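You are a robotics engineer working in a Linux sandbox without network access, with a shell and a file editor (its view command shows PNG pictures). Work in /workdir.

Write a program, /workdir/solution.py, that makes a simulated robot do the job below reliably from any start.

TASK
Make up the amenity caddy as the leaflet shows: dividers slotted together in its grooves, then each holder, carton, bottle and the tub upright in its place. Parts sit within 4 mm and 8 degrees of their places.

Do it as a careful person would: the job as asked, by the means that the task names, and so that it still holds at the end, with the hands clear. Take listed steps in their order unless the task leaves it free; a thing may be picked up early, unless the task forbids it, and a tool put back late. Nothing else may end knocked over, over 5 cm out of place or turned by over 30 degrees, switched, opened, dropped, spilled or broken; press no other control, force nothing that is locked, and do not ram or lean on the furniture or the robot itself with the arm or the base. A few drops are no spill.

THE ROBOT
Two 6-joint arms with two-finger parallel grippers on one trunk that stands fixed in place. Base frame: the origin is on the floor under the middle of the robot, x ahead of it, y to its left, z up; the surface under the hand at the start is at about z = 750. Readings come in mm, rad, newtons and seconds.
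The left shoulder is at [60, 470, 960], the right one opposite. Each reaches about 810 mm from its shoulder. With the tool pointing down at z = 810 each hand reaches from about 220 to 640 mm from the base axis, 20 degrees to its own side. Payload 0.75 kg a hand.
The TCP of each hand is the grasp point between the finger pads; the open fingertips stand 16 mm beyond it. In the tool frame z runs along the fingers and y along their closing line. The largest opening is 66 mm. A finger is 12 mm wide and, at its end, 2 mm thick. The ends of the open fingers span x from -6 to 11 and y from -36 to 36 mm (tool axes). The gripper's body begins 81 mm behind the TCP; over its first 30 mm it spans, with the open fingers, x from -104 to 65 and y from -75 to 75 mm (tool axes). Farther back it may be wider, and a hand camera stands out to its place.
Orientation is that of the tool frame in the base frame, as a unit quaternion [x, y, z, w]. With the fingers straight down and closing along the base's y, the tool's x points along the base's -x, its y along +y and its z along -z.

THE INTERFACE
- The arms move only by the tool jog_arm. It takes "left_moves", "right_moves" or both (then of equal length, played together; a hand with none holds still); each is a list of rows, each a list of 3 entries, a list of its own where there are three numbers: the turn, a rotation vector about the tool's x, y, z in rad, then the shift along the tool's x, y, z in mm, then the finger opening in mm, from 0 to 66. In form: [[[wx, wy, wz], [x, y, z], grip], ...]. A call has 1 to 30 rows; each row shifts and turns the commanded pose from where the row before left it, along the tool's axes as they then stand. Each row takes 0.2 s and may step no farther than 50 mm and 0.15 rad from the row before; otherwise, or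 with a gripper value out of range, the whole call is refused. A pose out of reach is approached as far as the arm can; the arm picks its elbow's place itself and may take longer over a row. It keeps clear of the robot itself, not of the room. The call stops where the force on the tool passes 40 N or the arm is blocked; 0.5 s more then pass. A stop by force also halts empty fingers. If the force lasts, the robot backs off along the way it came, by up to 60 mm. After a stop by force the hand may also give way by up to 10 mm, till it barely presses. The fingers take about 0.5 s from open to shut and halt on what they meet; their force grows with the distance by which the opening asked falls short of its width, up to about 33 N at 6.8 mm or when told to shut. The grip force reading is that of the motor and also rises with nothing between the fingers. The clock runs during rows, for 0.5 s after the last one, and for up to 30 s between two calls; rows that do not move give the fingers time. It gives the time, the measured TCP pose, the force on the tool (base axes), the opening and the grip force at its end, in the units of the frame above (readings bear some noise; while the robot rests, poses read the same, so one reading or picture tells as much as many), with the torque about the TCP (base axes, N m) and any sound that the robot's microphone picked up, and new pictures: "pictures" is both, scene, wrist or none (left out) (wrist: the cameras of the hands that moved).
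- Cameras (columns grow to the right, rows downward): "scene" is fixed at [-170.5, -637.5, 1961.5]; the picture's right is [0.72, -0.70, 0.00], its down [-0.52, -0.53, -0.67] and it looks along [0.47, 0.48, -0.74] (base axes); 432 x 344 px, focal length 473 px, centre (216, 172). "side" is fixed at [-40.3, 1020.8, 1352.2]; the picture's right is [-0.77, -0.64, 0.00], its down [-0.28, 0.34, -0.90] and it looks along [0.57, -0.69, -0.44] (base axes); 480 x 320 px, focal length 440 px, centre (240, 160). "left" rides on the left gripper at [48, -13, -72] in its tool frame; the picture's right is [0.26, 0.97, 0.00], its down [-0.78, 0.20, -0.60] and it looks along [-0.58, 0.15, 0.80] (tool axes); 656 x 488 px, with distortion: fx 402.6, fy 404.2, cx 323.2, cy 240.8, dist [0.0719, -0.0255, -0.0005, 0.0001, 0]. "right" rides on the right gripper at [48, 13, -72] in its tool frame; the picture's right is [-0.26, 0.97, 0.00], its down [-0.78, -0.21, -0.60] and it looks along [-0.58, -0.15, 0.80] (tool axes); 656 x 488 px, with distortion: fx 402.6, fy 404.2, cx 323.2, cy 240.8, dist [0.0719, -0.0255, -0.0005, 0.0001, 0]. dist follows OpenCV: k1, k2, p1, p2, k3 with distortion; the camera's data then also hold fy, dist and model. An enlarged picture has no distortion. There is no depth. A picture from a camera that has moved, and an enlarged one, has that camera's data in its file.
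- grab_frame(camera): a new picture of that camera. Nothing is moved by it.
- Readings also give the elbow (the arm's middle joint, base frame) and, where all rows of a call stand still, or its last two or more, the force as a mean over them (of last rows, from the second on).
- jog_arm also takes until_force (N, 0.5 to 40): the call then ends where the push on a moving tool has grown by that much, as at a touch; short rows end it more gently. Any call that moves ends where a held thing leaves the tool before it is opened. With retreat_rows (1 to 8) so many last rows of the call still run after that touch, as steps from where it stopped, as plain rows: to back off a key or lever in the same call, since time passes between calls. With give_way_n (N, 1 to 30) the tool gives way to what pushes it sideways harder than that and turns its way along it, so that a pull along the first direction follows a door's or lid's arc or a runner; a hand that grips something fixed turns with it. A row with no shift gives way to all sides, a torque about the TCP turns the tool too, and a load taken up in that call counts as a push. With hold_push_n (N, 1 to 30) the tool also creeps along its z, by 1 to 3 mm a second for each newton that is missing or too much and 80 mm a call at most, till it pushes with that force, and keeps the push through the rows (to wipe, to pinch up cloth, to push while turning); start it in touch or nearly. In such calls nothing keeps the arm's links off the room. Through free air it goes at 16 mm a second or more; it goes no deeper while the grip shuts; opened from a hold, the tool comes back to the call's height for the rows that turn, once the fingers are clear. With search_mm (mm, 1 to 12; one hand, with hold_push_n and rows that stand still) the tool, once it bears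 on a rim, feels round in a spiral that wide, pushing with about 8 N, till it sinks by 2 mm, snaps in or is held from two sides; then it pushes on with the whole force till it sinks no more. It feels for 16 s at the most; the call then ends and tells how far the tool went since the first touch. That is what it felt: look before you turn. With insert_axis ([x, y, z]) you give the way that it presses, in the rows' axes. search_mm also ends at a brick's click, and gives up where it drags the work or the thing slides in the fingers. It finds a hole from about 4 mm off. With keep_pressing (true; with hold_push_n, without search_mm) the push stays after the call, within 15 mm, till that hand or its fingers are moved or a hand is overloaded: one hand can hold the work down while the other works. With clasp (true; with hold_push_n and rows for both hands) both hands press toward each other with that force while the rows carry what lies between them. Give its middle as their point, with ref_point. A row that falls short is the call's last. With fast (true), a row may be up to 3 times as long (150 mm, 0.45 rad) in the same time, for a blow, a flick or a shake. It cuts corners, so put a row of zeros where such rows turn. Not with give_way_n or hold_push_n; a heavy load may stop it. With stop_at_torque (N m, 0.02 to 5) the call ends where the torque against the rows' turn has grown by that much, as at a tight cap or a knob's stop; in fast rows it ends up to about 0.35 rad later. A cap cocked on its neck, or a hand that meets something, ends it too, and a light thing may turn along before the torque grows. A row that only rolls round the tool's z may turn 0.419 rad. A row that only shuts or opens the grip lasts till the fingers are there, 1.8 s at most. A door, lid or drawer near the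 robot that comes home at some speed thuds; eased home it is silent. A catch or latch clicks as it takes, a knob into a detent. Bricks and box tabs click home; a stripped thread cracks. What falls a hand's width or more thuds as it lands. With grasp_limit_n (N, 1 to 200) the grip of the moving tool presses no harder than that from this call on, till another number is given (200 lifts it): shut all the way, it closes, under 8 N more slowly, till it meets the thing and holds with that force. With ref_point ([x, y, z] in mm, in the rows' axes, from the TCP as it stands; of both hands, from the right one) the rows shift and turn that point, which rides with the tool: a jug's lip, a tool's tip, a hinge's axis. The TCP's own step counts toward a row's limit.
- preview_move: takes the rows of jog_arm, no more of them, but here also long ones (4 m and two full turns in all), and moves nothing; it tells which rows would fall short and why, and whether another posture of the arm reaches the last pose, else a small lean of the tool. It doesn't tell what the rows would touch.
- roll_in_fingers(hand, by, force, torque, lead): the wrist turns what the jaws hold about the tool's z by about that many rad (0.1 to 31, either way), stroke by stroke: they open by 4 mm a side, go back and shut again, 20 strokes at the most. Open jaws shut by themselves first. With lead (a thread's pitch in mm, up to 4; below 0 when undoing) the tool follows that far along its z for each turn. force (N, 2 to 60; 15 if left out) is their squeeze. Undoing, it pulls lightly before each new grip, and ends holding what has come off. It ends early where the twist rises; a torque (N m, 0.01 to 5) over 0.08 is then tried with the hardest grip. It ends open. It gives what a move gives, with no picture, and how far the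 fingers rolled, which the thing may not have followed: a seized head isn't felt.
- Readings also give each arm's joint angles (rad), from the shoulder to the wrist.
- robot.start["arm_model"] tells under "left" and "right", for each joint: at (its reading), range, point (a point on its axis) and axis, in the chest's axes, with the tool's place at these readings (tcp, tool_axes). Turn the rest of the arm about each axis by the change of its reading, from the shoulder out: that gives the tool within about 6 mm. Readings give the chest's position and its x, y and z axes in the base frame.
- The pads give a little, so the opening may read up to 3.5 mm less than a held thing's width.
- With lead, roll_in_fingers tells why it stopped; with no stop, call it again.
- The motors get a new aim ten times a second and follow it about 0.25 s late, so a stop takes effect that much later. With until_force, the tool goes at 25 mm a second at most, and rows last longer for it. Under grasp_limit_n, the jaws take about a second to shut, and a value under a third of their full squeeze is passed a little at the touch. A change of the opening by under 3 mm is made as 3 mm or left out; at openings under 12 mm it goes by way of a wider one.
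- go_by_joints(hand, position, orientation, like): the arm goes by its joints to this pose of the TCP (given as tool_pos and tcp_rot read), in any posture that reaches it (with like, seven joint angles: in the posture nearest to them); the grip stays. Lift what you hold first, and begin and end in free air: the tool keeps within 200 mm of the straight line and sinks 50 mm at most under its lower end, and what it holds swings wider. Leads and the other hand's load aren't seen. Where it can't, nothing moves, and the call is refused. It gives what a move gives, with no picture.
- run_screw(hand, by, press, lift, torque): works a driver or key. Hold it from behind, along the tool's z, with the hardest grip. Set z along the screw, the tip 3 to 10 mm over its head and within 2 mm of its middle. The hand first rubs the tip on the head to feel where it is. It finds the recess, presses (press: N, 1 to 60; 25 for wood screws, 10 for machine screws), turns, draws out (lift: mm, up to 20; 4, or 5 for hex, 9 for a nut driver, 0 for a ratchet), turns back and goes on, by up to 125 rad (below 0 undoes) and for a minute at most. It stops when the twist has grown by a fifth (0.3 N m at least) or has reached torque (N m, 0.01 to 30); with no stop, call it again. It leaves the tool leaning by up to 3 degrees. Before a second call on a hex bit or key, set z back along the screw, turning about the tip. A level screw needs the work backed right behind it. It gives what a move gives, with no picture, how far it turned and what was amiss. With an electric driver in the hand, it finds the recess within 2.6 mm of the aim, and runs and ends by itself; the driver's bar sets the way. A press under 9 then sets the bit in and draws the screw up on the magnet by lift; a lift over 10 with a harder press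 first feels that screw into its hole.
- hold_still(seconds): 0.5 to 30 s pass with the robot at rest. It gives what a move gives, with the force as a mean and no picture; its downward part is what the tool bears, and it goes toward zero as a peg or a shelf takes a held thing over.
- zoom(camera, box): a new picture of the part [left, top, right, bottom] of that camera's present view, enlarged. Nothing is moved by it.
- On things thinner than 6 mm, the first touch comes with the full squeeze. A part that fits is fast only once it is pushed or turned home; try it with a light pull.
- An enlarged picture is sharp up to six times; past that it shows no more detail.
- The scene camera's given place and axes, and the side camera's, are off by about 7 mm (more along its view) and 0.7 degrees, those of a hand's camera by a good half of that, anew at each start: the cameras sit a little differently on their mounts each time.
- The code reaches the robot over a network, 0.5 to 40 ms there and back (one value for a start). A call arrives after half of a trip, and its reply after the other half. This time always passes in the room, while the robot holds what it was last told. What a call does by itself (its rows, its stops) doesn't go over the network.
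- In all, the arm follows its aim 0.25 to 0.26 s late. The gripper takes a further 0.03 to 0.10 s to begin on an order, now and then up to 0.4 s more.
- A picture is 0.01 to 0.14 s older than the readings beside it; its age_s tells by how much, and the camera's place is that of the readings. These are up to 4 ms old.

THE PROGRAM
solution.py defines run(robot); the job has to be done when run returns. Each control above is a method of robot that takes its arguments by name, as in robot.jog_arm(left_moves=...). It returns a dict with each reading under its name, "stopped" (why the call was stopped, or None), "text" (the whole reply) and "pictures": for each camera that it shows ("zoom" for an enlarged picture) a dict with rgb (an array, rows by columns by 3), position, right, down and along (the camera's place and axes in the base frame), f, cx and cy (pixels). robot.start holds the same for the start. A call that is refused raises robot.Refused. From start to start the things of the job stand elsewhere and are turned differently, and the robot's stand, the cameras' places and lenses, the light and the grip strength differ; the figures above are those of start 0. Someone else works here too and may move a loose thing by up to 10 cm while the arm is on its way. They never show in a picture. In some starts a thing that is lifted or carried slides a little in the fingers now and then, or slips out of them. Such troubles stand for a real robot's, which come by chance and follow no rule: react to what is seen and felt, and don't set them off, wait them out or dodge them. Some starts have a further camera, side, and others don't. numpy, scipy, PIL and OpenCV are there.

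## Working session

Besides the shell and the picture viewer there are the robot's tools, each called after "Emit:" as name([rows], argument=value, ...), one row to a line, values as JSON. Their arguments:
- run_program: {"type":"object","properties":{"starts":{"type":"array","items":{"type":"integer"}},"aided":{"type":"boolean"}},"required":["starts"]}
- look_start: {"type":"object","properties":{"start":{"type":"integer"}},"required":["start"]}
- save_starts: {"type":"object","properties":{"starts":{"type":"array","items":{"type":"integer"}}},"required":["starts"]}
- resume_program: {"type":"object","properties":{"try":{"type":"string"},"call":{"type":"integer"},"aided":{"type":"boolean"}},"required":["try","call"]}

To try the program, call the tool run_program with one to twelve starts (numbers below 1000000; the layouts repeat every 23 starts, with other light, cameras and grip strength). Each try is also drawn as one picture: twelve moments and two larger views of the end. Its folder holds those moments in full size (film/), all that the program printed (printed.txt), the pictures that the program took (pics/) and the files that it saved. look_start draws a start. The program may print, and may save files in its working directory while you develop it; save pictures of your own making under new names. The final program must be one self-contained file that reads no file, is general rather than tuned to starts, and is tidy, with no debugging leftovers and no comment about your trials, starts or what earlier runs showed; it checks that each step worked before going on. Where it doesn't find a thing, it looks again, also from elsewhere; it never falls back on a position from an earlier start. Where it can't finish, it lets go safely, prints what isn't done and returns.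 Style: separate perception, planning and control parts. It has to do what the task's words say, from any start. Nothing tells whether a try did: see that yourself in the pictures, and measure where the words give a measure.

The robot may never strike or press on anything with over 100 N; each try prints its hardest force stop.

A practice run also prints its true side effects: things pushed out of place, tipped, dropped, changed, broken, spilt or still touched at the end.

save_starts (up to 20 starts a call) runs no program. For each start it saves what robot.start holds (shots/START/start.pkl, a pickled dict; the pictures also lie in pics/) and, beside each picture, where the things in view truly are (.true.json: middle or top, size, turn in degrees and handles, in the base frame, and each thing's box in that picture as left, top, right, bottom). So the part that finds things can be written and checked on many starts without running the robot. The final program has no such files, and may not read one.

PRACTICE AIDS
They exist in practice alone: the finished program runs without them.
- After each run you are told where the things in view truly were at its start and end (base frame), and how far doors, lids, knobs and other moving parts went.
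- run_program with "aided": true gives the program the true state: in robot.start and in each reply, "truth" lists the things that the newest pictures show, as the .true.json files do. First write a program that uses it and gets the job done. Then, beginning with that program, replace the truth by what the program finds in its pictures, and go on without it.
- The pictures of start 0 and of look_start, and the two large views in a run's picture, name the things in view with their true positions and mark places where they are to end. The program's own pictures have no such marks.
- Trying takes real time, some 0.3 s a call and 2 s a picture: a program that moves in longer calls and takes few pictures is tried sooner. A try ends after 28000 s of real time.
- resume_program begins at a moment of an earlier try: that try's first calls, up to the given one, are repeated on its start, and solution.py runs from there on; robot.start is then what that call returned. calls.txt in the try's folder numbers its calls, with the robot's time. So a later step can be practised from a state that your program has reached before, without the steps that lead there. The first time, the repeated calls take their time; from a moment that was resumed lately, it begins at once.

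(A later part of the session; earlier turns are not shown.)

```bash
cd /workdir; cat src/a_head.py src/b_models.py
```

```text
"""Make up the amenity caddy as its leaflet shows.

The caddy is drawn to where both arms reach it, filled in the leaflet's order and slid back.
One hand carries each part while the other hand's camera watches it go in.

Parts of this file: geometry, models, perception, planning, control, job.
Units are mm, rad and s. A pose is a 4 x 4 matrix; a twist is a small turn about a
thing's origin followed by a shift, both along the base's axes.
"""
import functools
import itertools
from collections import namedtuple

import cv2
import numpy as np
from scipy.linalg import block_diag
from scipy.ndimage import gaussian_filter1d, maximum_filter1d
from scipy.spatial import ConvexHull
from scipy.spatial.transform import Rotation


# ======================================================================================
# Geometry
# ======================================================================================

X, Y, Z = np.eye(3)
DEG = np.pi / 180


def unit(v):
    return v / np.maximum(np.linalg.norm(v, axis=-1, keepdims=True), 1e-12)


def skew(v):
    return np.array([[0, -v[2], v[1]], [v[2], 0, -v[0]], [-v[1], v[0], 0]], float)


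def spin(turn):
    """Rotation matrix of a rotation vector."""
    return cv2.Rodrigues(np.asarray(turn, float))[0]


def turn_of(rotation):
    return Rotation.from_matrix(rotation).as_rotvec()


def frame(rotation=np.eye(3), place=(0, 0, 0)):
    pose = np.eye(4)
    pose[:3, :3], pose[:3, 3] = rotation, place
    return pose


def upright(place, yaw=0.0):
    return frame(spin(Z * yaw), place)


def inverse(pose):
    return frame(pose[:3, :3].T, -pose[:3, :3].T @ pose[:3, 3])


def carry(pose, points):
    """Points of a thing's own frame in the frame that its pose is given in."""
    return np.asarray(points, float) @ pose[:3, :3].T + pose[:3, 3]


def shifted(pose, shift):
    return frame(pose[:3, :3], pose[:3, 3] + shift)


def nudged(pose, twist):
    return frame(spin(twist[:3]) @ pose[:3, :3], pose[:3, 3] + twist[3:])


def twist_between(start, end):
    return np.r_[turn_of(end[:3, :3] @ start[:3, :3].T), end[:3, 3] - start[:3, 3]]


def lever(offset):
    """Turns a twist about one point into the same motion about a point offset from it."""
    matrix = np.eye(6)
    matrix[3:, :3] = -skew(offset)
    return matrix


def yaw_of(pose):
    return np.arctan2(pose[1, 0], pose[0, 0])


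def tilt_of(pose):
    return np.arccos(np.clip(pose[2, 2], -1, 1))


def wrapped(angle, period=2 * np.pi):
    return (angle + period / 2) % period - period / 2


def spread(turn, shift):
    """Covariance of a twist from its standard deviations (numbers or triples)."""
    return np.diag(np.r_[np.broadcast_to(turn, 3), np.broadcast_to(shift, 3)].astype(float) ** 2)


class Solid:
    """A convex piece of a thing; it may have a paint of its own."""

    def __init__(self, corners, paint=None):
        self.corners = np.array(corners, float)
        planes = np.unique(ConvexHull(self.corners).equations.round(7), axis=0)
        self.normals, self.offsets = planes[:, :3], planes[:, 3]
        self.paint = paint

    def distance(self, points):
        """About how far the points lie outside; below zero inside."""
        return (points @ self.normals.T + self.offsets).max(-1)

    def hit(self, eye, rays, grown=0.0):
        """How far along each ray the solid begins (inf for a miss), and at which face."""
        slope = rays @ self.normals.T
        slope[np.abs(slope) < 1e-9] = 1e-9
        reach = (grown - self.offsets - self.normals @ eye) / slope
        entries = np.where(slope < 0, reach, -np.inf)
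        enter, leave = entries.max(1), np.where(slope > 0, reach, np.inf).min(1)
        return np.where((enter < leave) & (leave > 0), enter, np.inf), entries.argmax(1)


def block(xs, ys, zs, paint=None):
    return Solid(list(itertools.product(xs, ys, zs)), paint)


def circle(radius, z, x=0.0, count=24):
    angles = np.arange(count) * 2 * np.pi / count
    return np.c_[x + radius * np.cos(angles), radius * np.sin(angles), np.full(count, z)]


def drum(radius, bottom, top, x=0.0, paint=None):
    return Solid(np.r_[circle(radius, bottom, x), circle(radius, top, x)], paint)


def rectangle(length, width, z):
    return np.array([[-length, -width, 2 * z], [length, -width, 2 * z],
                     [length, width, 2 * z], [-length, width, 2 * z]]) / 2


def loop_lines(polygon):
    return list(zip(polygon, np.roll(polygon, -1, axis=0)))


def prism_lines(polygon, depth):
    polygon = np.array(polygon, float)
    return loop_lines(polygon) + loop_lines(polygon + depth) + list(zip(polygon, polygon + depth))


# ======================================================================================
# Models: the things, the leaflet's plan and the robot
# ======================================================================================

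TABLE, PLATFORM_EDGE = 750.0, 170.0
TRAY_FLOOR = 5.0
CADDY_SIZE, CADDY_WALL, CADDY_FLOOR = (252.0, 116.0, 44.0), 10.0, 10.0
GROOVE_WIDTH, GROOVE_DEPTH = 5.0, 4.0
LONG_GROOVE, SHORT_GROOVES = -9.5, (-29.5, 58.5)
BORES, BORE_RADIUS, BORE_FLOOR = (-19.5, 19.5), 16.25, 6.0


class Shape:
    """How a thing looks. Its origin is the middle of its foot, x its length and z its height.

    lines are straight edges, rings are (radius, z, x) and flanks are (radius, bottom, top) of
    round sides. period is the yaw after which it looks the same, 0 for a round thing.
    """

    def __init__(self, size, solids, lines=(), rings=(), flanks=(), period=np.pi):
        self.size = np.array(size, float)
        self.solids, self.rings, self.flanks, self.period = solids, rings, flanks, period
        self.lines = np.array(lines, float).reshape(-1, 2, 3)
        self.corners = np.concatenate([solid.corners for solid in solids])
        self.hull, self.foot = Solid(self.corners), self.corners[self.corners[:, 2] < 0.1]
        self.centre, self.extent = (self.corners.min(0) + self.corners.max(0)) / 2, np.ptp(self.corners, axis=0) / 2
        self.radius = np.linalg.norm(self.corners - self.centre, axis=1).max()

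    def distance(self, points):
        return np.min([solid.distance(points) for solid in self.solids], axis=0)


def box_shape(length, width, height):
    solid = block((-length / 2, length / 2), (-width / 2, width / 2), (0, height))
    return Shape((length, width, height), [solid], prism_lines(rectangle(length, width, 0), Z * height))


def basin_solids(length, width, height, wall, floor, floor_paint=None):
    x, y = length / 2, width / 2
    return ([block((-x, x), (-y, y), (0, floor), floor_paint)]
            + [block((-x, x), (s * y, s * (y - wall)), (0, height)) for s in (-1, 1)]
            + [block((s * x, s * (x - wall)), (-y, y), (0, height)) for s in (-1, 1)])


def notched(start, end, places, width, depth):
    """The corners along a side from start to (not with) end, with notches at these distances."""
    start, along = np.array(start, float), unit(np.subtract(end, start))
    corners = [start]
    for place in sorted(places):
        first, last = start + along * (place - width / 2), start + along * (place + width / 2)
        corners += [first, first + depth, last + depth, last]
    return corners


def caddy_shape():
    length, width, height = CADDY_SIZE
    inner = rectangle(length - 2 * CADDY_WALL, width - 2 * CADDY_WALL, CADDY_FLOOR)
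    x, y = inner[2, :2]
    sides = [([x + g for g in SHORT_GROOVES], -Y), ([y + LONG_GROOVE], X),
             ([x - g for g in SHORT_GROOVES], Y), ([y - LONG_GROOVE], -X)]
    cavity = [corner for (start, end), (places, way) in zip(loop_lines(inner), sides)
              for corner in notched(start, end, places, GROOVE_WIDTH, way * GROOVE_DEPTH)]
    lines = prism_lines(rectangle(length, width, 0), Z * height) + prism_lines(cavity, Z * (height - CADDY_FLOOR))
    solids, tall = basin_solids(*CADDY_SIZE, CADDY_WALL, CADDY_FLOOR, 'floor'), (CADDY_FLOOR, height + 0.02)
    wide, deep = np.array([-0.5, 0.5]) * GROOVE_WIDTH, np.array([-0.02, GROOVE_DEPTH])
    for side in (-1, 1):
        solids.append(block(side * (x + deep), LONG_GROOVE + wide, tall, 'groove'))
        solids += [block(place + wide, side * (y + deep), tall, 'groove') for place in SHORT_GROOVES]
    solids.append(block((-47, 47), (-width / 2 - 0.02, -width / 2), (12, 32), 'label'))
    lines += loop_lines(np.array([(u, -width / 2, z) for u, z in ((-47, 12), (47, 12), (47, 32), (-47, 32))]))
    return Shape(CADDY_SIZE, solids, lines, period=2 * np.pi)


def tray_shape(length, width):
    lines = prism_lines(rectangle(length, width, 0), Z * 11)
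    return Shape((length, width, 11), basin_solids(length, width, 11, 4, TRAY_FLOOR), lines)


def divider_shape(length, top_slots=(), foot_slots=()):
    x, height = length / 2, 34.0
    face = (notched((-x, -2, 0), (x, -2, 0), [x + s for s in foot_slots], GROOVE_WIDTH, Z * 17) + [(x, -2, 0)]
            + notched((x, -2, height), (-x, -2, height), [x - s for s in top_slots], GROOVE_WIDTH, -Z * 17)
            + [(-x, -2, height)])
    cuts = [-x] + [s + side * GROOVE_WIDTH / 2 for s in (*top_slots, *foot_slots) for side in (-1, 1)] + [x]
    solids = [block(xs, (-2, 2), (0, height)) for xs in zip(cuts[::2], cuts[1::2])]
    solids.append(block((-x, x), (-2, 2), (0, 17) if top_slots else (17, height)))
    return Shape((length, 4, height), solids, prism_lines(face, Y * 4), period=2 * np.pi)


def holder_shape():
    shape = box_shape(81, 53, 48)
    shape.solids += [drum(BORE_RADIUS, 47.9, 48.02, x, 'bore') for x in BORES]
    shape.rings = [(BORE_RADIUS, 48.03, x) for x in BORES]
    return shape


def bottle_shape():
    body = Solid(np.r_[circle(15.5, 0), circle(15.5, 73), circle(12.5, 77)])
    return Shape((31, 31, 95), [body, drum(12.5, 77, 95)], rings=[(15.5, 0, 0), (12.5, 95, 0)],
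                 flanks=[(15.5, 3, 71), (12.5, 79, 94)], period=0)


def tub_shape():
    return Shape((52, 52, 74), [drum(26, 0, 74)], rings=[(26, 0, 0), (26, 74, 0)], flanks=[(26, 2, 72)], period=0)


CADDY, HOLDER, BOTTLE, TUB = caddy_shape(), holder_shape(), bottle_shape(), tub_shape()
LONG_DIVIDER = divider_shape(239, top_slots=SHORT_GROOVES)
SHORT_DIVIDER = divider_shape(103, foot_slots=[LONG_GROOVE])
LARGE_CARTON, SMALL_CARTON = box_shape(80, 32, 68), box_shape(52, 32, 62)

# name: (shape, paint)
THINGS = {
    'caddy': (CADDY, 'grey'),
    'fittings tray': (tray_shape(280, 230), 'brown'),
    'toiletries tray': (tray_shape(250, 230), 'brown'),
    'long divider': (LONG_DIVIDER, 'wood'),
    'first short divider': (SHORT_DIVIDER, 'wood'),
    'second short divider': (SHORT_DIVIDER, 'wood'),
    'first holder': (HOLDER, 'wood'),
    'second holder': (HOLDER, 'wood'),
    'tub': (TUB, 'teal'),
    'dental kit': (LARGE_CARTON, 'blue'),
    'shower cap': (LARGE_CARTON, 'yellow'),
    'soap': (SMALL_CARTON, 'purple'),
    'shampoo': (BOTTLE, 'orange'),
    'conditioner': (BOTTLE, 'white'),
    'shower gel': (BOTTLE, 'green'),
    'lotion': (BOTTLE, 'pink'),
}
TRAYS = ['fittings tray', 'toiletries tray']
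PARTS = [name for name in THINGS if name not in ['caddy'] + TRAYS]
DIVIDERS = [name for name in PARTS if name.endswith('divider')]
TRAY_OF = {name: TRAYS[THINGS[name][1] != 'wood'] for name in PARTS}
TRAY_GROUND = box_shape(300, 300, TRAY_FLOOR)

# A shape at a pose. One that is grown by some mm is only known roughly: it hides things but has no edges to match.
Body = namedtuple('Body', 'shape paint pose grown')
PLATFORM = Body(box_shape(500, 1400, 83), 'black', upright((PLATFORM_EDGE - 250, 0, TABLE)), 6)

HANDS, SIDES = ('left', 'right'), {'left': 1, 'right': -1}
SHOULDERS = {'left': np.array([60.0, 470.0, 960.0]), 'right': np.array([60.0, -470.0, 960.0])}
UPPER_ARM, FOREARM, HAND_LENGTH, ELBOW_KINK = 305.94, 300.0, 199.7, 0.1974
WIDEST = 66.0
FINGERTIP, PAD = np.array([3.1, 0.0, 16.0]), np.array([3.1, 0.0, 9.0])
CAMERA_PLACES = {'left': np.array([48.0, -13.0, -72.0]), 'right': np.array([48.0, 13.0, -72.0])}


def other_hand(hand):
    return HANDS[hand == 'left']


def finger_corners(side, opening, sections):
    """Sections of a finger are rows of z, x from, x to, inner y and outer y, with y from the pad's face."""
    return np.array([(x, side * (opening / 2 + y), z) for z, x0, x1, y0, y1 in sections
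                     for x in (x0, x1) for y in (y0, y1)])


@functools.lru_cache(None)
def fingertips_shape(opening):
    """The outline of the fingers' ends as the hand's own camera sees it, in the tool frame."""
    fingers = [finger_corners(side, opening, [(16, -2, 8.25, 0.1, 0.3), (-4, -8.8, 12.45, 1.9, 8.7)])
               for side in (-1, 1)]
    lines = [(corners[i], 0.2 * corners[i] + 0.8 * corners[j]) for corners in fingers
             for i, j in ((0, 4), (3, 7), (0, 2), (2, 0))]
    return Shape((0, 0, 0), [Solid(corners) for corners in fingers], lines)


@functools.lru_cache(None)
def gripper_shape(opening):
    """The gripper in its tool frame: fingers, rail, camera mounts and wrist."""
    sections = [(16, -2, 8.3, 0, 2), (-34, -21, 22, 4, 24.5), (-48, -28, 26, 4, 26), (-76, -20, 20, 6, 28)]
    solids = [Solid(finger_corners(side, opening, sections)) for side in (-1, 1)]
    solids += [block((-28, 28), (-76, 76), (-112, -76)), block((28, 66), (-24, 24), (-102, -78)),
               block((-106, -28), (-26, 26), (-150, -84)), block((-36, 36), (-36, 36), (-225, -112))]
    return Shape((170, 152, 0), solids)


def arm_links(hand, joints):
    """The elbow, the wrist and the tool's pose at these joint angles."""
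    waist, shoulder, elbow, forearm, wrist, roll = joints
    plane = spin(Z * waist)
    lower = plane @ spin(Y * (shoulder + elbow))
    rotation = lower @ spin(Z * forearm) @ spin(Y * wrist) @ spin(Z * roll)
    elbow_place = SHOULDERS[hand] + (plane @ spin(Y * (shoulder + ELBOW_KINK)))[:, 2] * UPPER_ARM
    wrist_place = elbow_place + lower[:, 2] * FOREARM
    return elbow_place, wrist_place, frame(rotation, wrist_place + rotation[:, 2] * HAND_LENGTH)


def tool_at(hand, joints):
    return arm_links(hand, joints)[2]


def stretch(hand, tool):
    """From the shoulder to the wrist."""
    return tool[:3, 3] - tool[:3, 2] * HAND_LENGTH - SHOULDERS[hand]


def joints_for(hand, tool):
    """Joint angles for a tool pose, elbow up; for a pose too far off, those of the stretched arm."""
    wrist = stretch(hand, tool)
    span = min(np.linalg.norm(wrist), UPPER_ARM + FOREARM - 0.5)
    waist, slope = np.arctan2(wrist[1], wrist[0]), np.arctan2(np.hypot(*wrist[:2]), wrist[2])
    upper = slope - np.arccos(min((UPPER_ARM ** 2 + span ** 2 - FOREARM ** 2) / (2 * UPPER_ARM * span), 1))
    lower = slope + np.arccos(min((FOREARM ** 2 + span ** 2 - UPPER_ARM ** 2) / (2 * FOREARM * span), 1))
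    turn = (spin(Z * waist) @ spin(Y * lower)).T @ tool[:3, :3]
    return np.array([waist, upper - ELBOW_KINK, lower - upper + ELBOW_KINK, np.arctan2(turn[1, 2], turn[0, 2]),
                     np.arccos(np.clip(turn[2, 2], -1, 1)), np.arctan2(turn[2, 1], -turn[2, 0])])


def tool_rotation(heading, lean=0.0, bank=0.0):
    """Fingers down with the camera looking along the heading, then leaning that way, then banked sideways."""
    return spin(Z * heading) @ spin(-Y * lean) @ spin(X * bank) @ np.diag([-1.0, 1.0, -1.0])
```

```bash
cd /workdir; cat src/c_vision.py
```

```text
# ======================================================================================
# Perception, part 1: what one picture tells
# ======================================================================================

# A colour is (log R/G, log B/G, log lightness) in a picture balanced on the table.
# paint: the mean colour and its spread, first on faces that look up, then on the sides
PAINTS = {
    'table': [(0.135, -0.30, -0.10), (0.025, 0.04, 0.28), (0.135, -0.30, -0.10), (0.025, 0.04, 0.28)],
    'wood': [(0.155, -0.38, 0.18), (0.025, 0.04, 0.16), (0.20, -0.46, -0.67), (0.035, 0.055, 0.32)],
    'bore': [(0.24, -0.54, -1.00), (0.04, 0.08, 0.25), (0.24, -0.54, -1.00), (0.04, 0.08, 0.25)],
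    'grey': [(-0.04, -0.02, 0.06), (0.025, 0.03, 0.17), (-0.02, -0.09, -0.63), (0.07, 0.10, 0.26)],
    'floor': [(-0.03, -0.02, -0.15), (0.025, 0.04, 0.40), (-0.02, -0.09, -0.63), (0.07, 0.10, 0.26)],
    'groove': [(-0.08, -0.02, -1.10), (0.07, 0.07, 0.45), (-0.08, -0.02, -1.40), (0.07, 0.07, 0.45)],
    'label': [(0.22, -0.80, -0.50), (0.05, 0.14, 0.25), (0.22, -0.80, -0.50), (0.05, 0.14, 0.25)],
    'brown': [(0.17, -0.13, -0.85), (0.04, 0.055, 0.27), (0.22, -0.24, -1.20), (0.045, 0.07, 0.30)],
    'black': [(0.02, -0.05, -1.40), (0.10, 0.12, 0.35), (0.05, -0.10, -1.70), (0.10, 0.15, 0.35)],
    'white': [(0.02, -0.07, 0.43), (0.025, 0.03, 0.13), (0.03, -0.06, -0.14), (0.045, 0.05, 0.29)],
    'yellow': [(0.15, -0.85, 0.24), (0.025, 0.08, 0.14), (0.19, -1.05, -0.42), (0.035, 0.11, 0.33)],
    'orange': [(0.57, -0.80, -0.12), (0.04, 0.09, 0.15), (0.60, -1.05, -0.80), (0.06, 0.22, 0.33)],
    'pink': [(0.42, 0.11, 0.20), (0.03, 0.04, 0.14), (0.47, 0.13, -0.48), (0.06, 0.06, 0.32)],
    'purple': [(0.27, 0.47, 0.03), (0.03, 0.05, 0.15), (0.31, 0.39, -0.90), (0.08, 0.13, 0.35)],
    'blue': [(-0.37, 0.40, -0.12), (0.045, 0.045, 0.14), (-0.35, 0.37, -0.63), (0.09, 0.08, 0.26)],
    'teal': [(-0.63, -0.01, -0.37), (0.09, 0.035, 0.16), (-0.86, 0.02, -1.10), (0.19, 0.055, 0.31)],
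    'green': [(-0.68, -0.43, -0.44), (0.05, 0.045, 0.14), (-0.80, -0.46, -1.05), (0.11, 0.08, 0.29)],
}
# Each paint has two rows in these tables: its top and its side.
TONE_OF = {paint: 2 * index for index, paint in enumerate(PAINTS)}
TONE_MEANS, TONE_SPREADS = np.array(list(PAINTS.values()), np.float32).reshape(-1, 2, 3).transpose(1, 0, 2)

EDGE_ERROR, SWELL, INDEPENDENT_EDGES, SHADOW = 0.5, 0.3, 25, 0.35

Edges = namedtuple('Edges', 'pixels normals means spreads weights slopes')
Sighting = namedtuple('Sighting', 'twist information quality count')


def colour_of(rgb):
    rgb = np.maximum(rgb, 0) + np.float32(4)
    logs = np.log(rgb)
    return np.stack([logs[..., 0] - logs[..., 1], logs[..., 2] - logs[..., 1], np.log(rgb.sum(-1) / 390)], -1)


def likeness(colours, mean, spreads, shadow=0.0):
    """Near 1 for colours within the spreads of the mean, or darker by a shadow, falling toward 0 farther off."""
    offsets = colours - mean
    offsets[..., 2] -= np.clip(offsets[..., 2], -shadow, 0)
    return 1 / (1 + (((offsets / spreads) ** 2).sum(-1) / 14) ** 2)


def white_balance(rgb):
    """Gains that give the table, which fills much of the picture, its standard colour."""
    pixels = cv2.GaussianBlur(rgb, (0, 0), 2)[::4, ::4].reshape(-1, 3).astype(float)
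    a, b, light = colour_of(pixels).T
    wooden = (a > 0) & (a < 0.3) & (b < -0.17) & (b > -0.48) & (light > -1)
    table = np.median(pixels[wooden], axis=0) if wooden.mean() > 0.03 else np.array([150.0, 131.0, 95.0])
    return (np.array([150.0, 131.0, 95.0]) / table).astype(np.float32)


class View:
    """A picture and its camera. pose starts as the robot reads it and is then corrected."""

    def __init__(self, picture, gains):
        self.rgb = cv2.GaussianBlur(picture['rgb'].astype(np.float32), (0, 0), 0.7) * gains
        self.size = np.array(self.rgb.shape[1::-1])
        axes = np.column_stack([picture['right'], picture['down'], picture['along']])
        self.pose = frame(Rotation.from_matrix(axes).as_matrix(), picture['position'])
        self.focal = np.array([picture['f'], picture.get('fy', picture['f'])], float)
        self.centre = np.array([picture['cx'], picture['cy']]) - 0.5
        self.dist = np.array(picture.get('dist', np.zeros(5)), float)

    @property
    def eye(self):
        return self.pose[:3, 3]

    def distorted(self, flat):
        k1, k2, p1, p2, k3 = self.dist
        x, y = flat[..., 0], flat[..., 1]
        r = np.minimum(x * x + y * y, 1.5)
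        gain = 1 + r * (k1 + r * (k2 + r * k3))
        return np.stack([x * gain + 2 * p1 * x * y + p2 * (r + 2 * x * x),
                         y * gain + p1 * (r + 2 * y * y) + 2 * p2 * x * y], -1)

    def project(self, points):
        local = (points - self.eye) @ self.pose[:3, :3]
        flat = local[..., :2] / np.maximum(local[..., 2:], 1e-3)
        return self.distorted(np.clip(flat, -20, 20)) * self.focal + self.centre

    def rays(self, pixels):
        seen = flat = (pixels - self.centre) / self.focal
        for _ in range(4):
            flat = flat + seen - self.distorted(flat)
        return unit(np.c_[flat, np.ones(len(flat))] @ self.pose[:3, :3].T)

    def shows(self, pixels, margin=3):
        return ((pixels >= margin) & (pixels < self.size - 1 - margin)).all(-1)

    def colours(self, pixels):
        """Colours at a table (rows by columns by 2) of pixel places."""
        pixels = pixels.astype(np.float32)
        return cv2.remap(self.rgb, pixels[..., 0], pixels[..., 1], cv2.INTER_CUBIC, borderMode=cv2.BORDER_REPLICATE)


def cast(eye, rays, bodies):
    """For each ray: how far it gets, the index of the body that it meets (or -1) and the tone there."""
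    depth, met = np.full(len(rays), np.inf), np.full(len(rays), -1)
    tones = np.full(len(rays), TONE_OF['table'])
    for index, body in enumerate(bodies):
        rotation = body.pose[:3, :3]
        origin, local = (eye - body.pose[:3, 3]) @ rotation, rays @ rotation
        toward = body.shape.centre - origin
        nearest = np.maximum(local @ toward, 0)
        near = np.flatnonzero(toward @ toward - nearest ** 2 < (body.shape.radius + body.grown) ** 2)
        for solid in body.shape.solids if len(near) else ():
            reach, face = solid.hit(origin, local[near], body.grown)
            first = (reach < depth[near]) & (reach > 0)
            depth[near[first]], met[near[first]] = reach[first], index
            upward = solid.normals[face[first]] @ rotation[2] > 0.7
            tones[near[first]] = TONE_OF[solid.paint or body.paint] + ~upward
    return depth, met, tones


def edge_points(shape, eye, step):
    """Points and tangents along a shape's edges as seen from eye, all in the shape's frame."""
    lines = list(shape.lines)
    for radius, bottom, top in shape.flanks:
        off = np.arccos(min(radius / max(np.hypot(*eye[:2]), 1e-6), 1))
        for angle in np.arctan2(eye[1], eye[0]) + np.array([-off, off]) if off else ():
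            side = radius * np.array([np.cos(angle), np.sin(angle), 0])
            lines.append((side + Z * bottom, side + Z * top))
    points, tangents = [], []
    for start, end in lines:
        length = np.linalg.norm(end - start)
        count = max(int(length / step), 1)
        points.append(start + np.outer((np.arange(count) + 0.5) / count, end - start))
        tangents.append(np.tile((end - start) / length, (count, 1)))
    for radius, z, x in shape.rings:
        ring = circle(radius, z, x, max(int(2 * np.pi * radius / step), 16))
        points.append(ring)
        tangents.append(np.cross(Z, ring - (x, 0, z)) / radius)
    return np.concatenate(points), np.concatenate(tangents)


def trace(view, body, others, pivot):
    """The edges that a body should show, with the colours to expect on its own side and beyond.

    slopes tell by how many pixels each moves along its normal under a twist about the pivot.
    """
    eye = carry(inverse(body.pose), view.eye)
    pixel = max(np.linalg.norm(eye - body.shape.centre), 80) / view.focal[0]
    points, tangents = edge_points(body.shape, eye, min(7 * pixel, 5))
    points, tangents = carry(body.pose, points), tangents @ body.pose[:3, :3].T
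    pixels = view.project(points)
    inside = view.shows(pixels, 6)
    points, tangents, pixels = points[inside], tangents[inside], pixels[inside]
    gradient = np.stack([view.project(points + 0.01 * axis) - pixels for axis in np.eye(3)], -1) / 0.01
    along = np.einsum('nij,nj->ni', gradient, tangents)
    normals = unit(along[:, ::-1] * (1, -1))
    bodies = [body] + others
    rays = np.concatenate([unit(points - view.eye)] + [view.rays(pixels + s * 2 * normals) for s in (-1, 1)])
    depth, met, tones = (a.reshape(3, -1) for a in cast(view.eye, rays, bodies))
    distance = np.linalg.norm(points - view.eye, axis=1)
    veiled = np.array([b.grown > 0 for b in bodies] + [False])[met[1:]] & (depth[1:] < distance + 25)
    keep = (depth[0] > distance - 0.3) & (met[1:] == 0).any(0) & ~veiled.any(0)
    keep &= np.linalg.norm(along, axis=1) * pixel > 0.2
    means, spreads = TONE_MEANS[tones[1:]], TONE_SPREADS[tones[1:]]
    means[..., 2] -= 0.22 * ((depth[1:] > distance + 10) & (met[1:] >= 0) & (tones[1:] % 2 == 0))
    flip = (met[2] == 0) & ((met[1] != 0) | (means[1, :, 2] > means[0, :, 2]))
    normals[flip] *= -1
    means[:, flip], spreads[:, flip] = means[::-1, flip], spreads[::-1, flip]
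    difference = means[0] - means[1]
    weights = np.clip(np.linalg.norm(difference / np.hypot(*spreads), axis=1) / 2, 0.2, 1)
    spreads = np.sqrt(spreads ** 2 + (0.15 * difference) ** 2 + (0.01 * np.exp(-means[..., 2:])) ** 2)
    pull = np.einsum('ni,nij->nj', normals, gradient)
    slopes = np.c_[np.cross(points - pivot, pull), pull]
    columns = pixels, normals, means.transpose(1, 0, 2), spreads.transpose(1, 0, 2), weights, slopes
    return Edges(*(column[keep] for column in columns))


def trace_group(view, group, others):
    """The edges of bodies that move as one, about the first one's origin."""
    traced = [trace(view, body, group[:index] + group[index + 1:] + others, group[0].pose[:3, 3])
              for index, body in enumerate(group)]
    return Edges(*(np.concatenate(column) for column in zip(*traced)))


def edge_weight(edges):
    """What one edge point counts for. Neighbours share their errors, so a long outline tells no more than a few."""
    return min(1, INDEPENDENT_EDGES / (edges.weights.sum() + 1e-6)) / EDGE_ERROR ** 2


def edge_evidence(view, edges, reach):
    """Across each edge, pixel by pixel within reach: how much it looks like that edge (0 to 1), and where exactly."""
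    offsets = np.arange(-reach - 3, reach + 4)
    places = edges.pixels[:, None] + offsets[:, None] * edges.normals[:, None]
    along = (edges.normals[:, ::-1] * (1, -1))[:, None]
    rgb = np.mean([view.colours(places + s * along) for s in (-2, 0, 2)], axis=0)
    size = np.linalg.norm(gaussian_filter1d(rgb, 0.8, axis=1, order=1), axis=2)
    before, here, after = size[:, 2:-4], size[:, 3:-3], size[:, 4:-2]
    rows, columns = np.nonzero((here >= before) & (here > after) & view.shows(places[:, 3:-3]))
    inner = colour_of((rgb[rows, columns] + rgb[rows, columns + 1]) / 2)
    outer = colour_of((rgb[rows, columns + 5] + rgb[rows, columns + 6]) / 2)
    means, spreads = edges.means[rows], edges.spreads[rows]
    expected = means[:, 0] - means[:, 1]
    way = expected / (spreads ** 2).sum(1)
    share = ((inner - outer) * way).sum(1) / ((expected * way).sum(1) + 1e-6)
    agreement = np.where(edges.weights[rows] > 0.25, np.clip(share / 0.45, 0.05, 1), 0.5)
    contrast = here[rows, columns] / (np.linalg.norm(rgb[rows, columns + 3], axis=1) + 40)
    strength = np.zeros(here.shape)
    strength[rows, columns] = (agreement * contrast ** 2 / (contrast ** 2 + 0.02 ** 2)
                               * (0.05 + 0.95 * likeness(inner, means[:, 0], spreads[:, 0], SHADOW))
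                               * (0.40 + 0.60 * likeness(outer, means[:, 1], spreads[:, 1], SHADOW)))
    bend = np.minimum(before - 2 * here + after, -1e-6)
    return strength, offsets[3:-3] + np.clip(0.5 * (before - after) / bend, -0.5, 0.5)


def best_guesses(edges, strength, places, covariance, slack, wanted, count=200):
    """Distinct twists that explain many edges, from guesses built by matching one edge after another."""
    rng = np.random.default_rng(0)
    slopes, reach = edges.slopes, strength.shape[1] // 2
    twists, doubts = np.zeros((count, 6)), np.tile(covariance, (count, 1, 1))
    guesses, promise = np.arange(count), strength.max(1) ** 2 + 1e-6
    for _ in range(9):
        offered = rng.choice(len(slopes), (count, 8), p=promise / promise.sum())
        variances = ((slopes[offered] @ doubts) * slopes[offered]).sum(2)
        picked = offered[guesses, variances.argmax(1)]
        slope, variance = slopes[picked], variances.max(1) + slack ** 2
        misses = places[picked] - (slope * twists).sum(1)[:, None]
        odds = strength[picked] ** 2 * np.exp(-0.5 * misses ** 2 / variance[:, None])
        choice = (np.log(odds + 1e-30) + rng.gumbel(size=odds.shape)).argmax(1)
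        lean = np.einsum('gij,gj->gi', doubts, slope) * (odds[guesses, choice] > 0.002)[:, None]
        twists += lean * (misses[guesses, choice] / variance)[:, None]
        doubts -= lean[:, :, None] * lean[:, None, :] / variance[:, None, None]
    twists[0] = 0
    tolerant = gaussian_filter1d(maximum_filter1d(strength, 2 * int(slack) + 1, axis=1), slack / 2, axis=1)
    moves = twists @ slopes.T
    scores = tolerant[np.arange(len(slopes)), np.clip(np.rint(moves).astype(int) + reach, 0, 2 * reach)].sum(1)
    scores -= 0.5 * (np.linalg.solve(covariance, twists.T).T * twists).sum(1)
    chosen = []
    while len(chosen) < wanted and np.isfinite(scores.max()):
        chosen.append(twists[scores.argmax()])
        scores[np.abs(moves - moves[scores.argmax()]).max(1) < 2.5 * slack] = -np.inf
    return chosen


def polish(edges, strength, places, twist, mean, covariance, slack):
    """Robust least squares on the nearest good edges. Gives the twist, its information and each edge's match.

    A seventh unknown takes up how blur makes the whole outline swell or shrink.
    """
    slopes, rows = np.c_[edges.slopes, np.ones(len(strength))], np.arange(len(strength))
    prior, state = block_diag(np.linalg.inv(covariance), 1 / SWELL ** 2), np.r_[twist, 0]
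    for width in np.geomspace(2 * slack, 1.2, 7):
        misses = places - (slopes @ state)[:, None]
        matches = strength * np.exp(-0.5 * (misses / width) ** 2)
        best = matches.argmax(1)
        match = matches[rows, best]
        weights = match / (1 + (misses[rows, best] / (0.6 * width)) ** 2) * edge_weight(edges)
        information = (slopes.T * weights) @ slopes
        state = np.linalg.solve(information + prior, slopes.T @ (weights * places[rows, best]) + prior[:, :6] @ mean)
    shared = np.outer(information[6, :6], information[6, :6]) / (information[6, 6] + prior[6, 6])
    return state[:6], information[:6, :6] - shared, match


def twisted(group, twist):
    motion = nudged(group[0].pose, twist) @ inverse(group[0].pose)
    return [body._replace(pose=motion @ body.pose) for body in group]


def fits(view, group, others, covariance, start, doubt, wanted):
    """One round of fitting about a start: for each of some twists, its sighting and the doubt that is left."""
    edges = trace_group(view, twisted(group, start), others)
    if edges.weights.sum() < 8:
        return []
    sigma = np.sqrt(((edges.slopes @ doubt) * edges.slopes).sum(1).max())
    slack = float(np.clip(sigma / 6, 1, 3.5))
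    strength, places = edge_evidence(view, edges, int(np.clip(3 * sigma + 3, 6, 90)))
    results = []
    for step in best_guesses(edges, strength, places, doubt, slack, wanted) if sigma > 1.5 else [np.zeros(6)]:
        step, information, match = polish(edges, strength, places, step, -start, covariance, slack)
        quality = edges.weights @ np.minimum(match / 0.5, 1) / edges.weights.sum()
        moved = np.abs(edges.slopes @ step).max()
        left = np.linalg.inv(np.linalg.inv(covariance) + information / INDEPENDENT_EDGES / (1 + moved / 4) ** 2)
        twist = np.r_[turn_of(spin(step[:3]) @ spin(start[:3])), step[3:] + start[3:]]
        results.append((Sighting(twist, information, quality, edges.weights.sum()), left if moved > 1.5 else None))
    return results


def locate(view, group, others, covariance):
    """The twist, within the covariance, that fits a group's edges to the picture. None if little of it can show."""
    covariance = covariance + spread(1e-4, 0.02)
    best, best_score = None, -np.inf
    for sighting, doubt in fits(view, group, others, covariance, np.zeros(6), covariance, 3):
        for _ in range(4):
            again = [] if doubt is None else fits(view, group, others, covariance, sighting.twist, doubt, 1)
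            if again:
                sighting, doubt = again[0]
        score = sighting.quality - 0.3 * sighting.twist @ np.linalg.solve(covariance, sighting.twist) / sighting.count
        if score > best_score:
            best, best_score = sighting, score
        if best_score > 0.85:
            break
    return best


def preference(view, first, second, others):
    """By about how many pixels the picture suits the first body better, where the two would look different."""
    corners = view.project(np.concatenate([carry(body.pose, body.shape.corners) for body in (first, second)]))
    low, high = np.clip([corners.min(0), corners.max(0)], 2, view.size - 3)
    step = max(np.sqrt(np.prod(high - low) / 15000), 1)
    pixels = np.dstack(np.meshgrid(*(np.arange(a, b + 1, step) for a, b in zip(low, high)))).reshape(-1, 2)
    (_, met, tones), (_, rival_met, rival_tones) = (cast(view.eye, view.rays(pixels), [body] + others)
                                                    for body in (first, second))
    veiled = np.array([False] + [body.grown > 0 for body in others] + [False])
    telling = (tones != rival_tones) & ~veiled[met] & ~veiled[rival_met]
    if not telling.any():
        return 0.0
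    colours = colour_of(view.colours(pixels[None, telling])[0])
    suits = [likeness(colours, TONE_MEANS[t[telling]], TONE_SPREADS[t[telling]], SHADOW) for t in (tones, rival_tones)]
    return float((suits[0] - suits[1]).sum() * step ** 2)


def likely_places(view, shape, paint, floor, veils, count=6):
    """Upright poses at which a thing's top face matches the picture, mapped onto the plane of that face."""
    cell, half = 2.0, int(np.hypot(*shape.size[:2]) / 4) + 6
    xs, ys = np.meshgrid(np.arange(150, 760, cell), np.arange(-700, 760, cell))
    points = np.dstack([xs, ys, np.full(xs.shape, floor + shape.size[2])])
    pixels = view.project(points)
    tone = TONE_OF[paint]
    match = likeness(colour_of(view.colours(pixels)), TONE_MEANS[tone], TONE_SPREADS[tone] * (1, 1, 1.3)) - 0.5
    seen = view.shows(pixels) & ((points - view.eye) @ view.pose[:3, 2] > 0)
    if not seen.any():
        return []
    coarse = np.dstack(np.meshgrid(*(np.arange(4.0, size, 8) for size in view.size)))
    veiled = cast(view.eye, view.rays(coarse.reshape(-1, 2)), veils)[1].reshape(coarse.shape[:2]) >= 0
    spots = np.minimum(pixels[seen].astype(int) // 8, np.array(veiled.shape[::-1]) - 1)
    seen[seen] = ~veiled[spots[:, 1], spots[:, 0]]
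    window = tuple(slice(where.min(), where.max() + 1) for where in np.nonzero(seen))
    match, points = np.where(seen, match, 0).astype(np.float32)[window], points[window]
    us, vs = np.meshgrid(*[np.arange(-half, half + 1) * cell] * 2)
    grid = np.dstack([us, vs, np.full(us.shape, shape.size[2] - 0.05)])
    best, best_yaw = np.full(match.shape, -1.0), np.zeros(match.shape)
    step = min(10 * DEG, max(shape.size[1], 8) / shape.size[0] / 2)
    for yaw in np.arange(0, np.pi, step) if shape.period else [0.0]:
        local = grid @ spin(Z * yaw)
        outside = shape.hull.distance(local)
        top = outside < 0.3
        for bore in (solid for solid in shape.solids if solid.paint == 'bore'):
            top &= bore.distance(local) > 0
        around = ~top & (outside < 8)
        kernel = (top / top.sum() - around / around.sum()).astype(np.float32)
        score = cv2.filter2D(match, -1, kernel, borderType=cv2.BORDER_CONSTANT)
        best_yaw[score > best], best = yaw, np.maximum(score, best)
    poses = []
    while len(poses) < count and best.max() > 0.15:
        spot = np.unravel_index(best.argmax(), best.shape)
        poses.append(upright((*points[spot][:2], floor), best_yaw[spot]))
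        best[np.linalg.norm(points - points[spot], axis=2) < max(12, shape.size[0] / 4)] = -1
    return poses
```

```bash
cd /workdir; cat src/d_belief.py
```

```text
# ======================================================================================
# Perception, part 2: what all pictures tell together
# ======================================================================================

ARM_BIAS, ARM_SWAY, CAMERA_MOUNT = spread(2.5 * DEG, 6), spread(0.7 * DEG, 2.5), spread(0.35 * DEG, 4)
SWAY_LENGTH = 300.0
STANDING = spread(np.array([0.2, 0.2, 4]) * DEG, (7, 7, 0.3))
NUDGED = spread(np.array([0.3, 0.3, 1.5]) * DEG, (2, 2, 0.5))
SLID, SWIVEL = spread(0.8 * DEG, (1.5, 0.3, 1.5)), 3.5 * DEG
END_FOR_END = upright((0, 0, 0), np.pi)
SURE_FIT, GOOD_FIT, POOR_FIT, ENOUGH_EDGES = 0.78, 0.55, 0.4, 14


class Belief:
    """A Kalman filter over the things' poses, the cameras' mounts and the errors of the arms' readings.

    Each pose is kept in the frame of its parent: the base (None), a hand or another thing. An
    arm's error is a fixed bias plus a sway that changes as the arm moves.
    """

    def __init__(self, readings, cameras):
        keys = [(hand, kind) for hand in HANDS for kind in ('bias', 'sway', 'camera')] + list(THINGS)
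        self.slots = {key: slice(6 * index, 6 * index + 6) for index, key in enumerate(keys)}
        self.covariance = np.zeros((6 * len(keys), 6 * len(keys)))
        self.poses, self.parents, self.errors, self.facing = {}, {}, {}, {}
        self.readings, self.swayed_at = dict(readings), dict(readings)
        self.openings = dict.fromkeys(HANDS, WIDEST)
        for hand in HANDS:
            self.put((hand, 'camera'), inverse(readings[hand]) @ cameras[hand], CAMERA_MOUNT, hand)
            for kind, doubt in (('bias', ARM_BIAS), ('sway', ARM_SWAY)):
                self.errors[hand, kind] = np.zeros(6)
                self.loosen((hand, kind), doubt)

    def put(self, key, pose, doubt, parent=None):
        self.poses[key], self.parents[key] = pose, parent
        self.covariance[self.slots[key]] = self.covariance[:, self.slots[key]] = 0
        self.loosen(key, doubt)

    def forget(self, name):
        self.poses.pop(name, None)
        self.facing.pop(name, None)

    def loosen(self, key, doubt):
        self.covariance[self.slots[key], self.slots[key]] += doubt

    def sway(self, hand):
        """Let an arm's error change by as much as the way since its last picture allows."""
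        moved = twist_between(self.swayed_at[hand], self.readings[hand])
        kept = np.exp(-(moved[3:] @ moved[3:] + 400 ** 2 * moved[:3] @ moved[:3]) / SWAY_LENGTH ** 2)
        slot = self.slots[hand, 'sway']
        self.errors[hand, 'sway'] *= kept
        self.covariance[slot] *= kept
        self.covariance[:, slot] *= kept
        self.loosen((hand, 'sway'), ARM_SWAY * (1 - kept ** 2) + spread(0.05 * DEG, 0.15))
        self.swayed_at[hand] = self.readings[hand]

    def error(self, hand):
        return self.errors[hand, 'bias'] + self.errors[hand, 'sway']

    def as_read(self, hand, tool):
        """The reading at which the tool truly has this pose."""
        return nudged(tool, -self.error(hand))

    def pose(self, key):
        """Where a hand's tool, a camera or a thing is in the base frame."""
        if key in HANDS:
            return nudged(self.readings[key], self.error(key))
        return self.poses[key] if self.parents[key] is None else self.pose(self.parents[key]) @ self.poses[key]

    def slopes(self, key):
        """How that pose's twist follows from the filter's state."""
        slopes = np.zeros((6, len(self.covariance)))
        if key in HANDS:
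            slopes[:, self.slots[key, 'bias']] = slopes[:, self.slots[key, 'sway']] = np.eye(6)
        elif self.parents[key] is None:
            slopes[:, self.slots[key]] = np.eye(6)
        else:
            parent = self.pose(self.parents[key])
            slopes = lever(self.pose(key)[:3, 3] - parent[:3, 3]) @ self.slopes(self.parents[key])
            slopes[:, self.slots[key]] = np.kron(np.eye(2), parent[:3, :3])
        return slopes

    def slopes_from(self, key, observer):
        return self.slopes(key) - lever(self.pose(key)[:3, 3] - self.pose(observer)[:3, 3]) @ self.slopes(observer)

    def doubt_from(self, key, observer):
        slopes = self.slopes_from(key, observer)
        return slopes @ self.covariance @ slopes.T

    def knows(self, key):
        return key is None or key in HANDS or key in self.poses and self.knows(self.parents[key])

    def known(self):
        return [name for name in THINGS if self.knows(name)]

    def load(self, hand):
        return next((name for name in self.known() if self.parents[name] == hand), None)

    def play(self, name):
        """How a thing may move when it is touched, in its parent's axes. A held one swivels between the pads."""
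        if self.parents[name] not in HANDS:
            return NUDGED
        swivel = SWIVEL * np.r_[Y, np.cross(Y, self.poses[name][:3, 3] - PAD)]
        return SLID + np.outer(swivel, swivel)

    def body(self, key):
        if key in HANDS:
            return Body(fingertips_shape(self.openings[key]), 'black', self.pose(key), 0)
        return Body(*THINGS[key], self.pose(key), 0)

    def bodies(self, but=()):
        return [self.body(name) for name in self.known() if name not in but]

    def veil(self, hand, tool=None):
        """A gripper as something that hides things."""
        pose = self.pose(hand) if tool is None else tool
        return Body(gripper_shape(round(self.openings[hand])), 'black', pose, 2)

    def surroundings(self, name):
        """What may hide a thing or lie behind it. Until the trays are found, a part is taken to stand on one."""
        if name in HANDS:
            return []
        bodies = self.bodies(but=[name]) + [self.veil(hand) for hand in HANDS] + [PLATFORM]
        if name in PARTS and not self.knows(TRAY_OF[name]):
            bodies.append(Body(TRAY_GROUND, 'brown', upright((*self.pose(name)[:2, 3], TABLE)), 0))
        return bodies

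    def shown(self, view, name):
        """Whether a thing's middle lies well inside a picture and near enough to be measured."""
        middle = carry(self.pose(name), THINGS[name][0].centre)
        return view.shows(view.project(middle), 25) and 0 < (middle - view.eye) @ view.pose[:3, 2] < 600

    def sight(self, view, hand, key, slack, turned=False):
        """Fit a thing to a picture, allowing it that slack (in its parent's axes) beyond the filter's doubt."""
        view.pose, body = self.pose((hand, 'camera')), self.body(key)
        body = body._replace(pose=body.pose @ END_FOR_END) if turned else body
        axes = np.kron(np.eye(2), self.pose(self.parents[key])[:3, :3]) if self.parents.get(key) else np.eye(6)
        return locate(view, [body], self.surroundings(key), self.doubt_from(key, (hand, 'camera')) + axes @ slack @ axes.T)

    def absorb(self, hand, key, sighting, slack):
        """Correct everything by a sighting. One that the filter can't explain means that the thing has moved."""
        information, slopes = sighting.information, self.slopes_from(key, (hand, 'camera'))
        for moved in (False, True):
            weight = np.linalg.solve(np.eye(6) + information @ slopes @ self.covariance @ slopes.T, information)
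            if moved or key in HANDS or sighting.twist @ weight @ sighting.twist < 30:
                break
            self.loosen(key, 2 * slack)
        gain = self.covariance @ slopes.T @ weight
        change = gain @ sighting.twist
        self.covariance -= gain @ slopes @ self.covariance
        self.covariance = (self.covariance + self.covariance.T) / 2
        for other, slot in self.slots.items():
            if other in self.errors:
                self.errors[other] += change[slot]
            elif other in self.poses:
                self.poses[other] = nudged(self.poses[other], change[slot])

    def observe(self, view, hand, key, least=GOOD_FIT, widening=1):
        """Look for a known thing near its place: True if it is there, False if not, None if the view can't tell."""
        slack = np.zeros((6, 6)) if key in HANDS else self.play(key) * widening ** 2
        sighting = self.sight(view, hand, key, slack)
        if sighting is None or sighting.count < ENOUGH_EDGES * (1 + (widening > 1)):
            return None
        if sighting.quality < least:
            return False if sighting.quality < POOR_FIT else None
        if key not in HANDS:
            self.loosen(key, self.play(key) / 400)
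        self.absorb(hand, key, sighting, slack)
        return True

    def review(self, view, hand, wanted):
        """Observe all that a picture shows. Sure fits go first, so that a doubtful one can't mislead the rest."""
        view.pose = self.pose((hand, 'camera'))
        names = [name for name in dict.fromkeys([*wanted, *THINGS])
                 if self.knows(name) and (name in wanted or self.shown(view, name))]
        seen = {name: self.observe(view, hand, name, SURE_FIT) for name in names}
        seen = {name: seen[name] or self.observe(view, hand, name) for name in names}
        return {name: seen[name] or name in wanted and self.observe(view, hand, name, 0.7, 4) or seen[name]
                for name in names}

    def reconsider(self, view, hand, name):
        """A divider or the caddy fits nearly as well slid along itself or turned end for end: try those poses too."""
        along = np.r_[0, 0, 0, self.poses[name][:3, 0]] * THINGS[name][0].size[0] / 10
        slack = np.outer(along, along) + spread(0.2 * DEG, 0.3)
        for turned in (False, True) if name in DIVIDERS else ():
            fit, body = self.sight(view, hand, name, slack, turned), self.body(name)
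            if fit and fit.quality > GOOD_FIT and np.linalg.norm(fit.twist[3:]) > 6:
                slid = body._replace(pose=nudged(body.pose @ (END_FOR_END if turned else np.eye(4)), fit.twist))
                if preference(view, slid, body, self.surroundings(name)) > 20:
                    self.loosen(name, slack)
                    self.absorb(hand, name, fit, slack)
                    self.facing[name] = 0
        view.pose, body = self.pose((hand, 'camera')), self.body(name)
        turned = body._replace(pose=body.pose @ END_FOR_END)
        evidence = self.facing.get(name, 0) + preference(view, body, turned, self.surroundings(name))
        self.facing[name] = abs(evidence)
        if evidence < 0:
            self.poses[name] = self.poses[name] @ END_FOR_END

    def floor_at(self, place):
        """The height of what a thing at this place stands on."""
        for name in TRAYS:
            if name in self.poses and (np.abs(carry(inverse(self.pose(name)), place))[:2] < THINGS[name][0].extent[:2]).all():
                return TABLE + TRAY_FLOOR
        return TABLE

    def candidates(self, view, name):
        """Poses at which a picture's colours suggest that a thing may stand."""
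        shape, paint = THINGS[name]
        veils = [self.veil(hand) for hand in HANDS] + [PLATFORM] + (self.bodies(but=TRAYS) if name in TRAYS else [])
        others = self.bodies(but=TRAYS if name in PARTS else PARTS)
        stock = [self.pose(part)[:3, 3] for part in self.known() if TRAY_OF.get(part) == name]
        yaws = (0, np.pi / 2) if name in TRAYS else (0, np.pi) if shape.period > np.pi else (0,)
        for place in likely_places(view, shape, paint, TABLE + TRAY_FLOOR * (name in PARTS), veils):
            if overlaps(shape, place, others) or stock and np.linalg.norm(np.mean(stock, axis=0) - place[:3, 3]) > 110:
                continue
            if name in PARTS and all(map(self.knows, TRAYS)):
                place[2, 3] = self.floor_at(place[:3, 3])
            yield from (place @ upright((0, 0, 0), yaw) for yaw in yaws)

    def search(self, view, hand, name):
        """Look for a thing all over a picture. True if it is found."""
        view.pose, shape = self.pose((hand, 'camera')), THINGS[name][0]
        best, best_pose = None, None
        for pose in list(self.candidates(view, name)):
            self.put(name, pose, STANDING * (1 if name in PARTS else 4))
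            sighting = self.sight(view, hand, name, NUDGED) if self.shown(view, name) else None
            if sighting and sighting.count >= 2 * ENOUGH_EDGES and (not best or sighting.quality > best.quality):
                best, best_pose = sighting, pose
            if best and best.quality > 0.93:
                break
        self.forget(name)
        if not best or best.quality < (0.62 if name in PARTS else 0.75):
            return False
        self.put(name, best_pose, STANDING + spread((0, 0, 30 * DEG * (shape.period > 0)), (200, 200, 0)))
        self.absorb(hand, name, best, NUDGED)
        if shape.period > np.pi:
            self.reconsider(view, hand, name)
        return True


def overlaps(shape, pose, bodies):
    """Whether a thing at this pose would share its room with one of the bodies."""
    probes = carry(pose, shape.centre + np.outer([-0.3, 0, 0.3], X * shape.size[0]))
    return any(body.shape.distance(carry(inverse(body.pose), probes)).min() < 4 for body in bodies)
```

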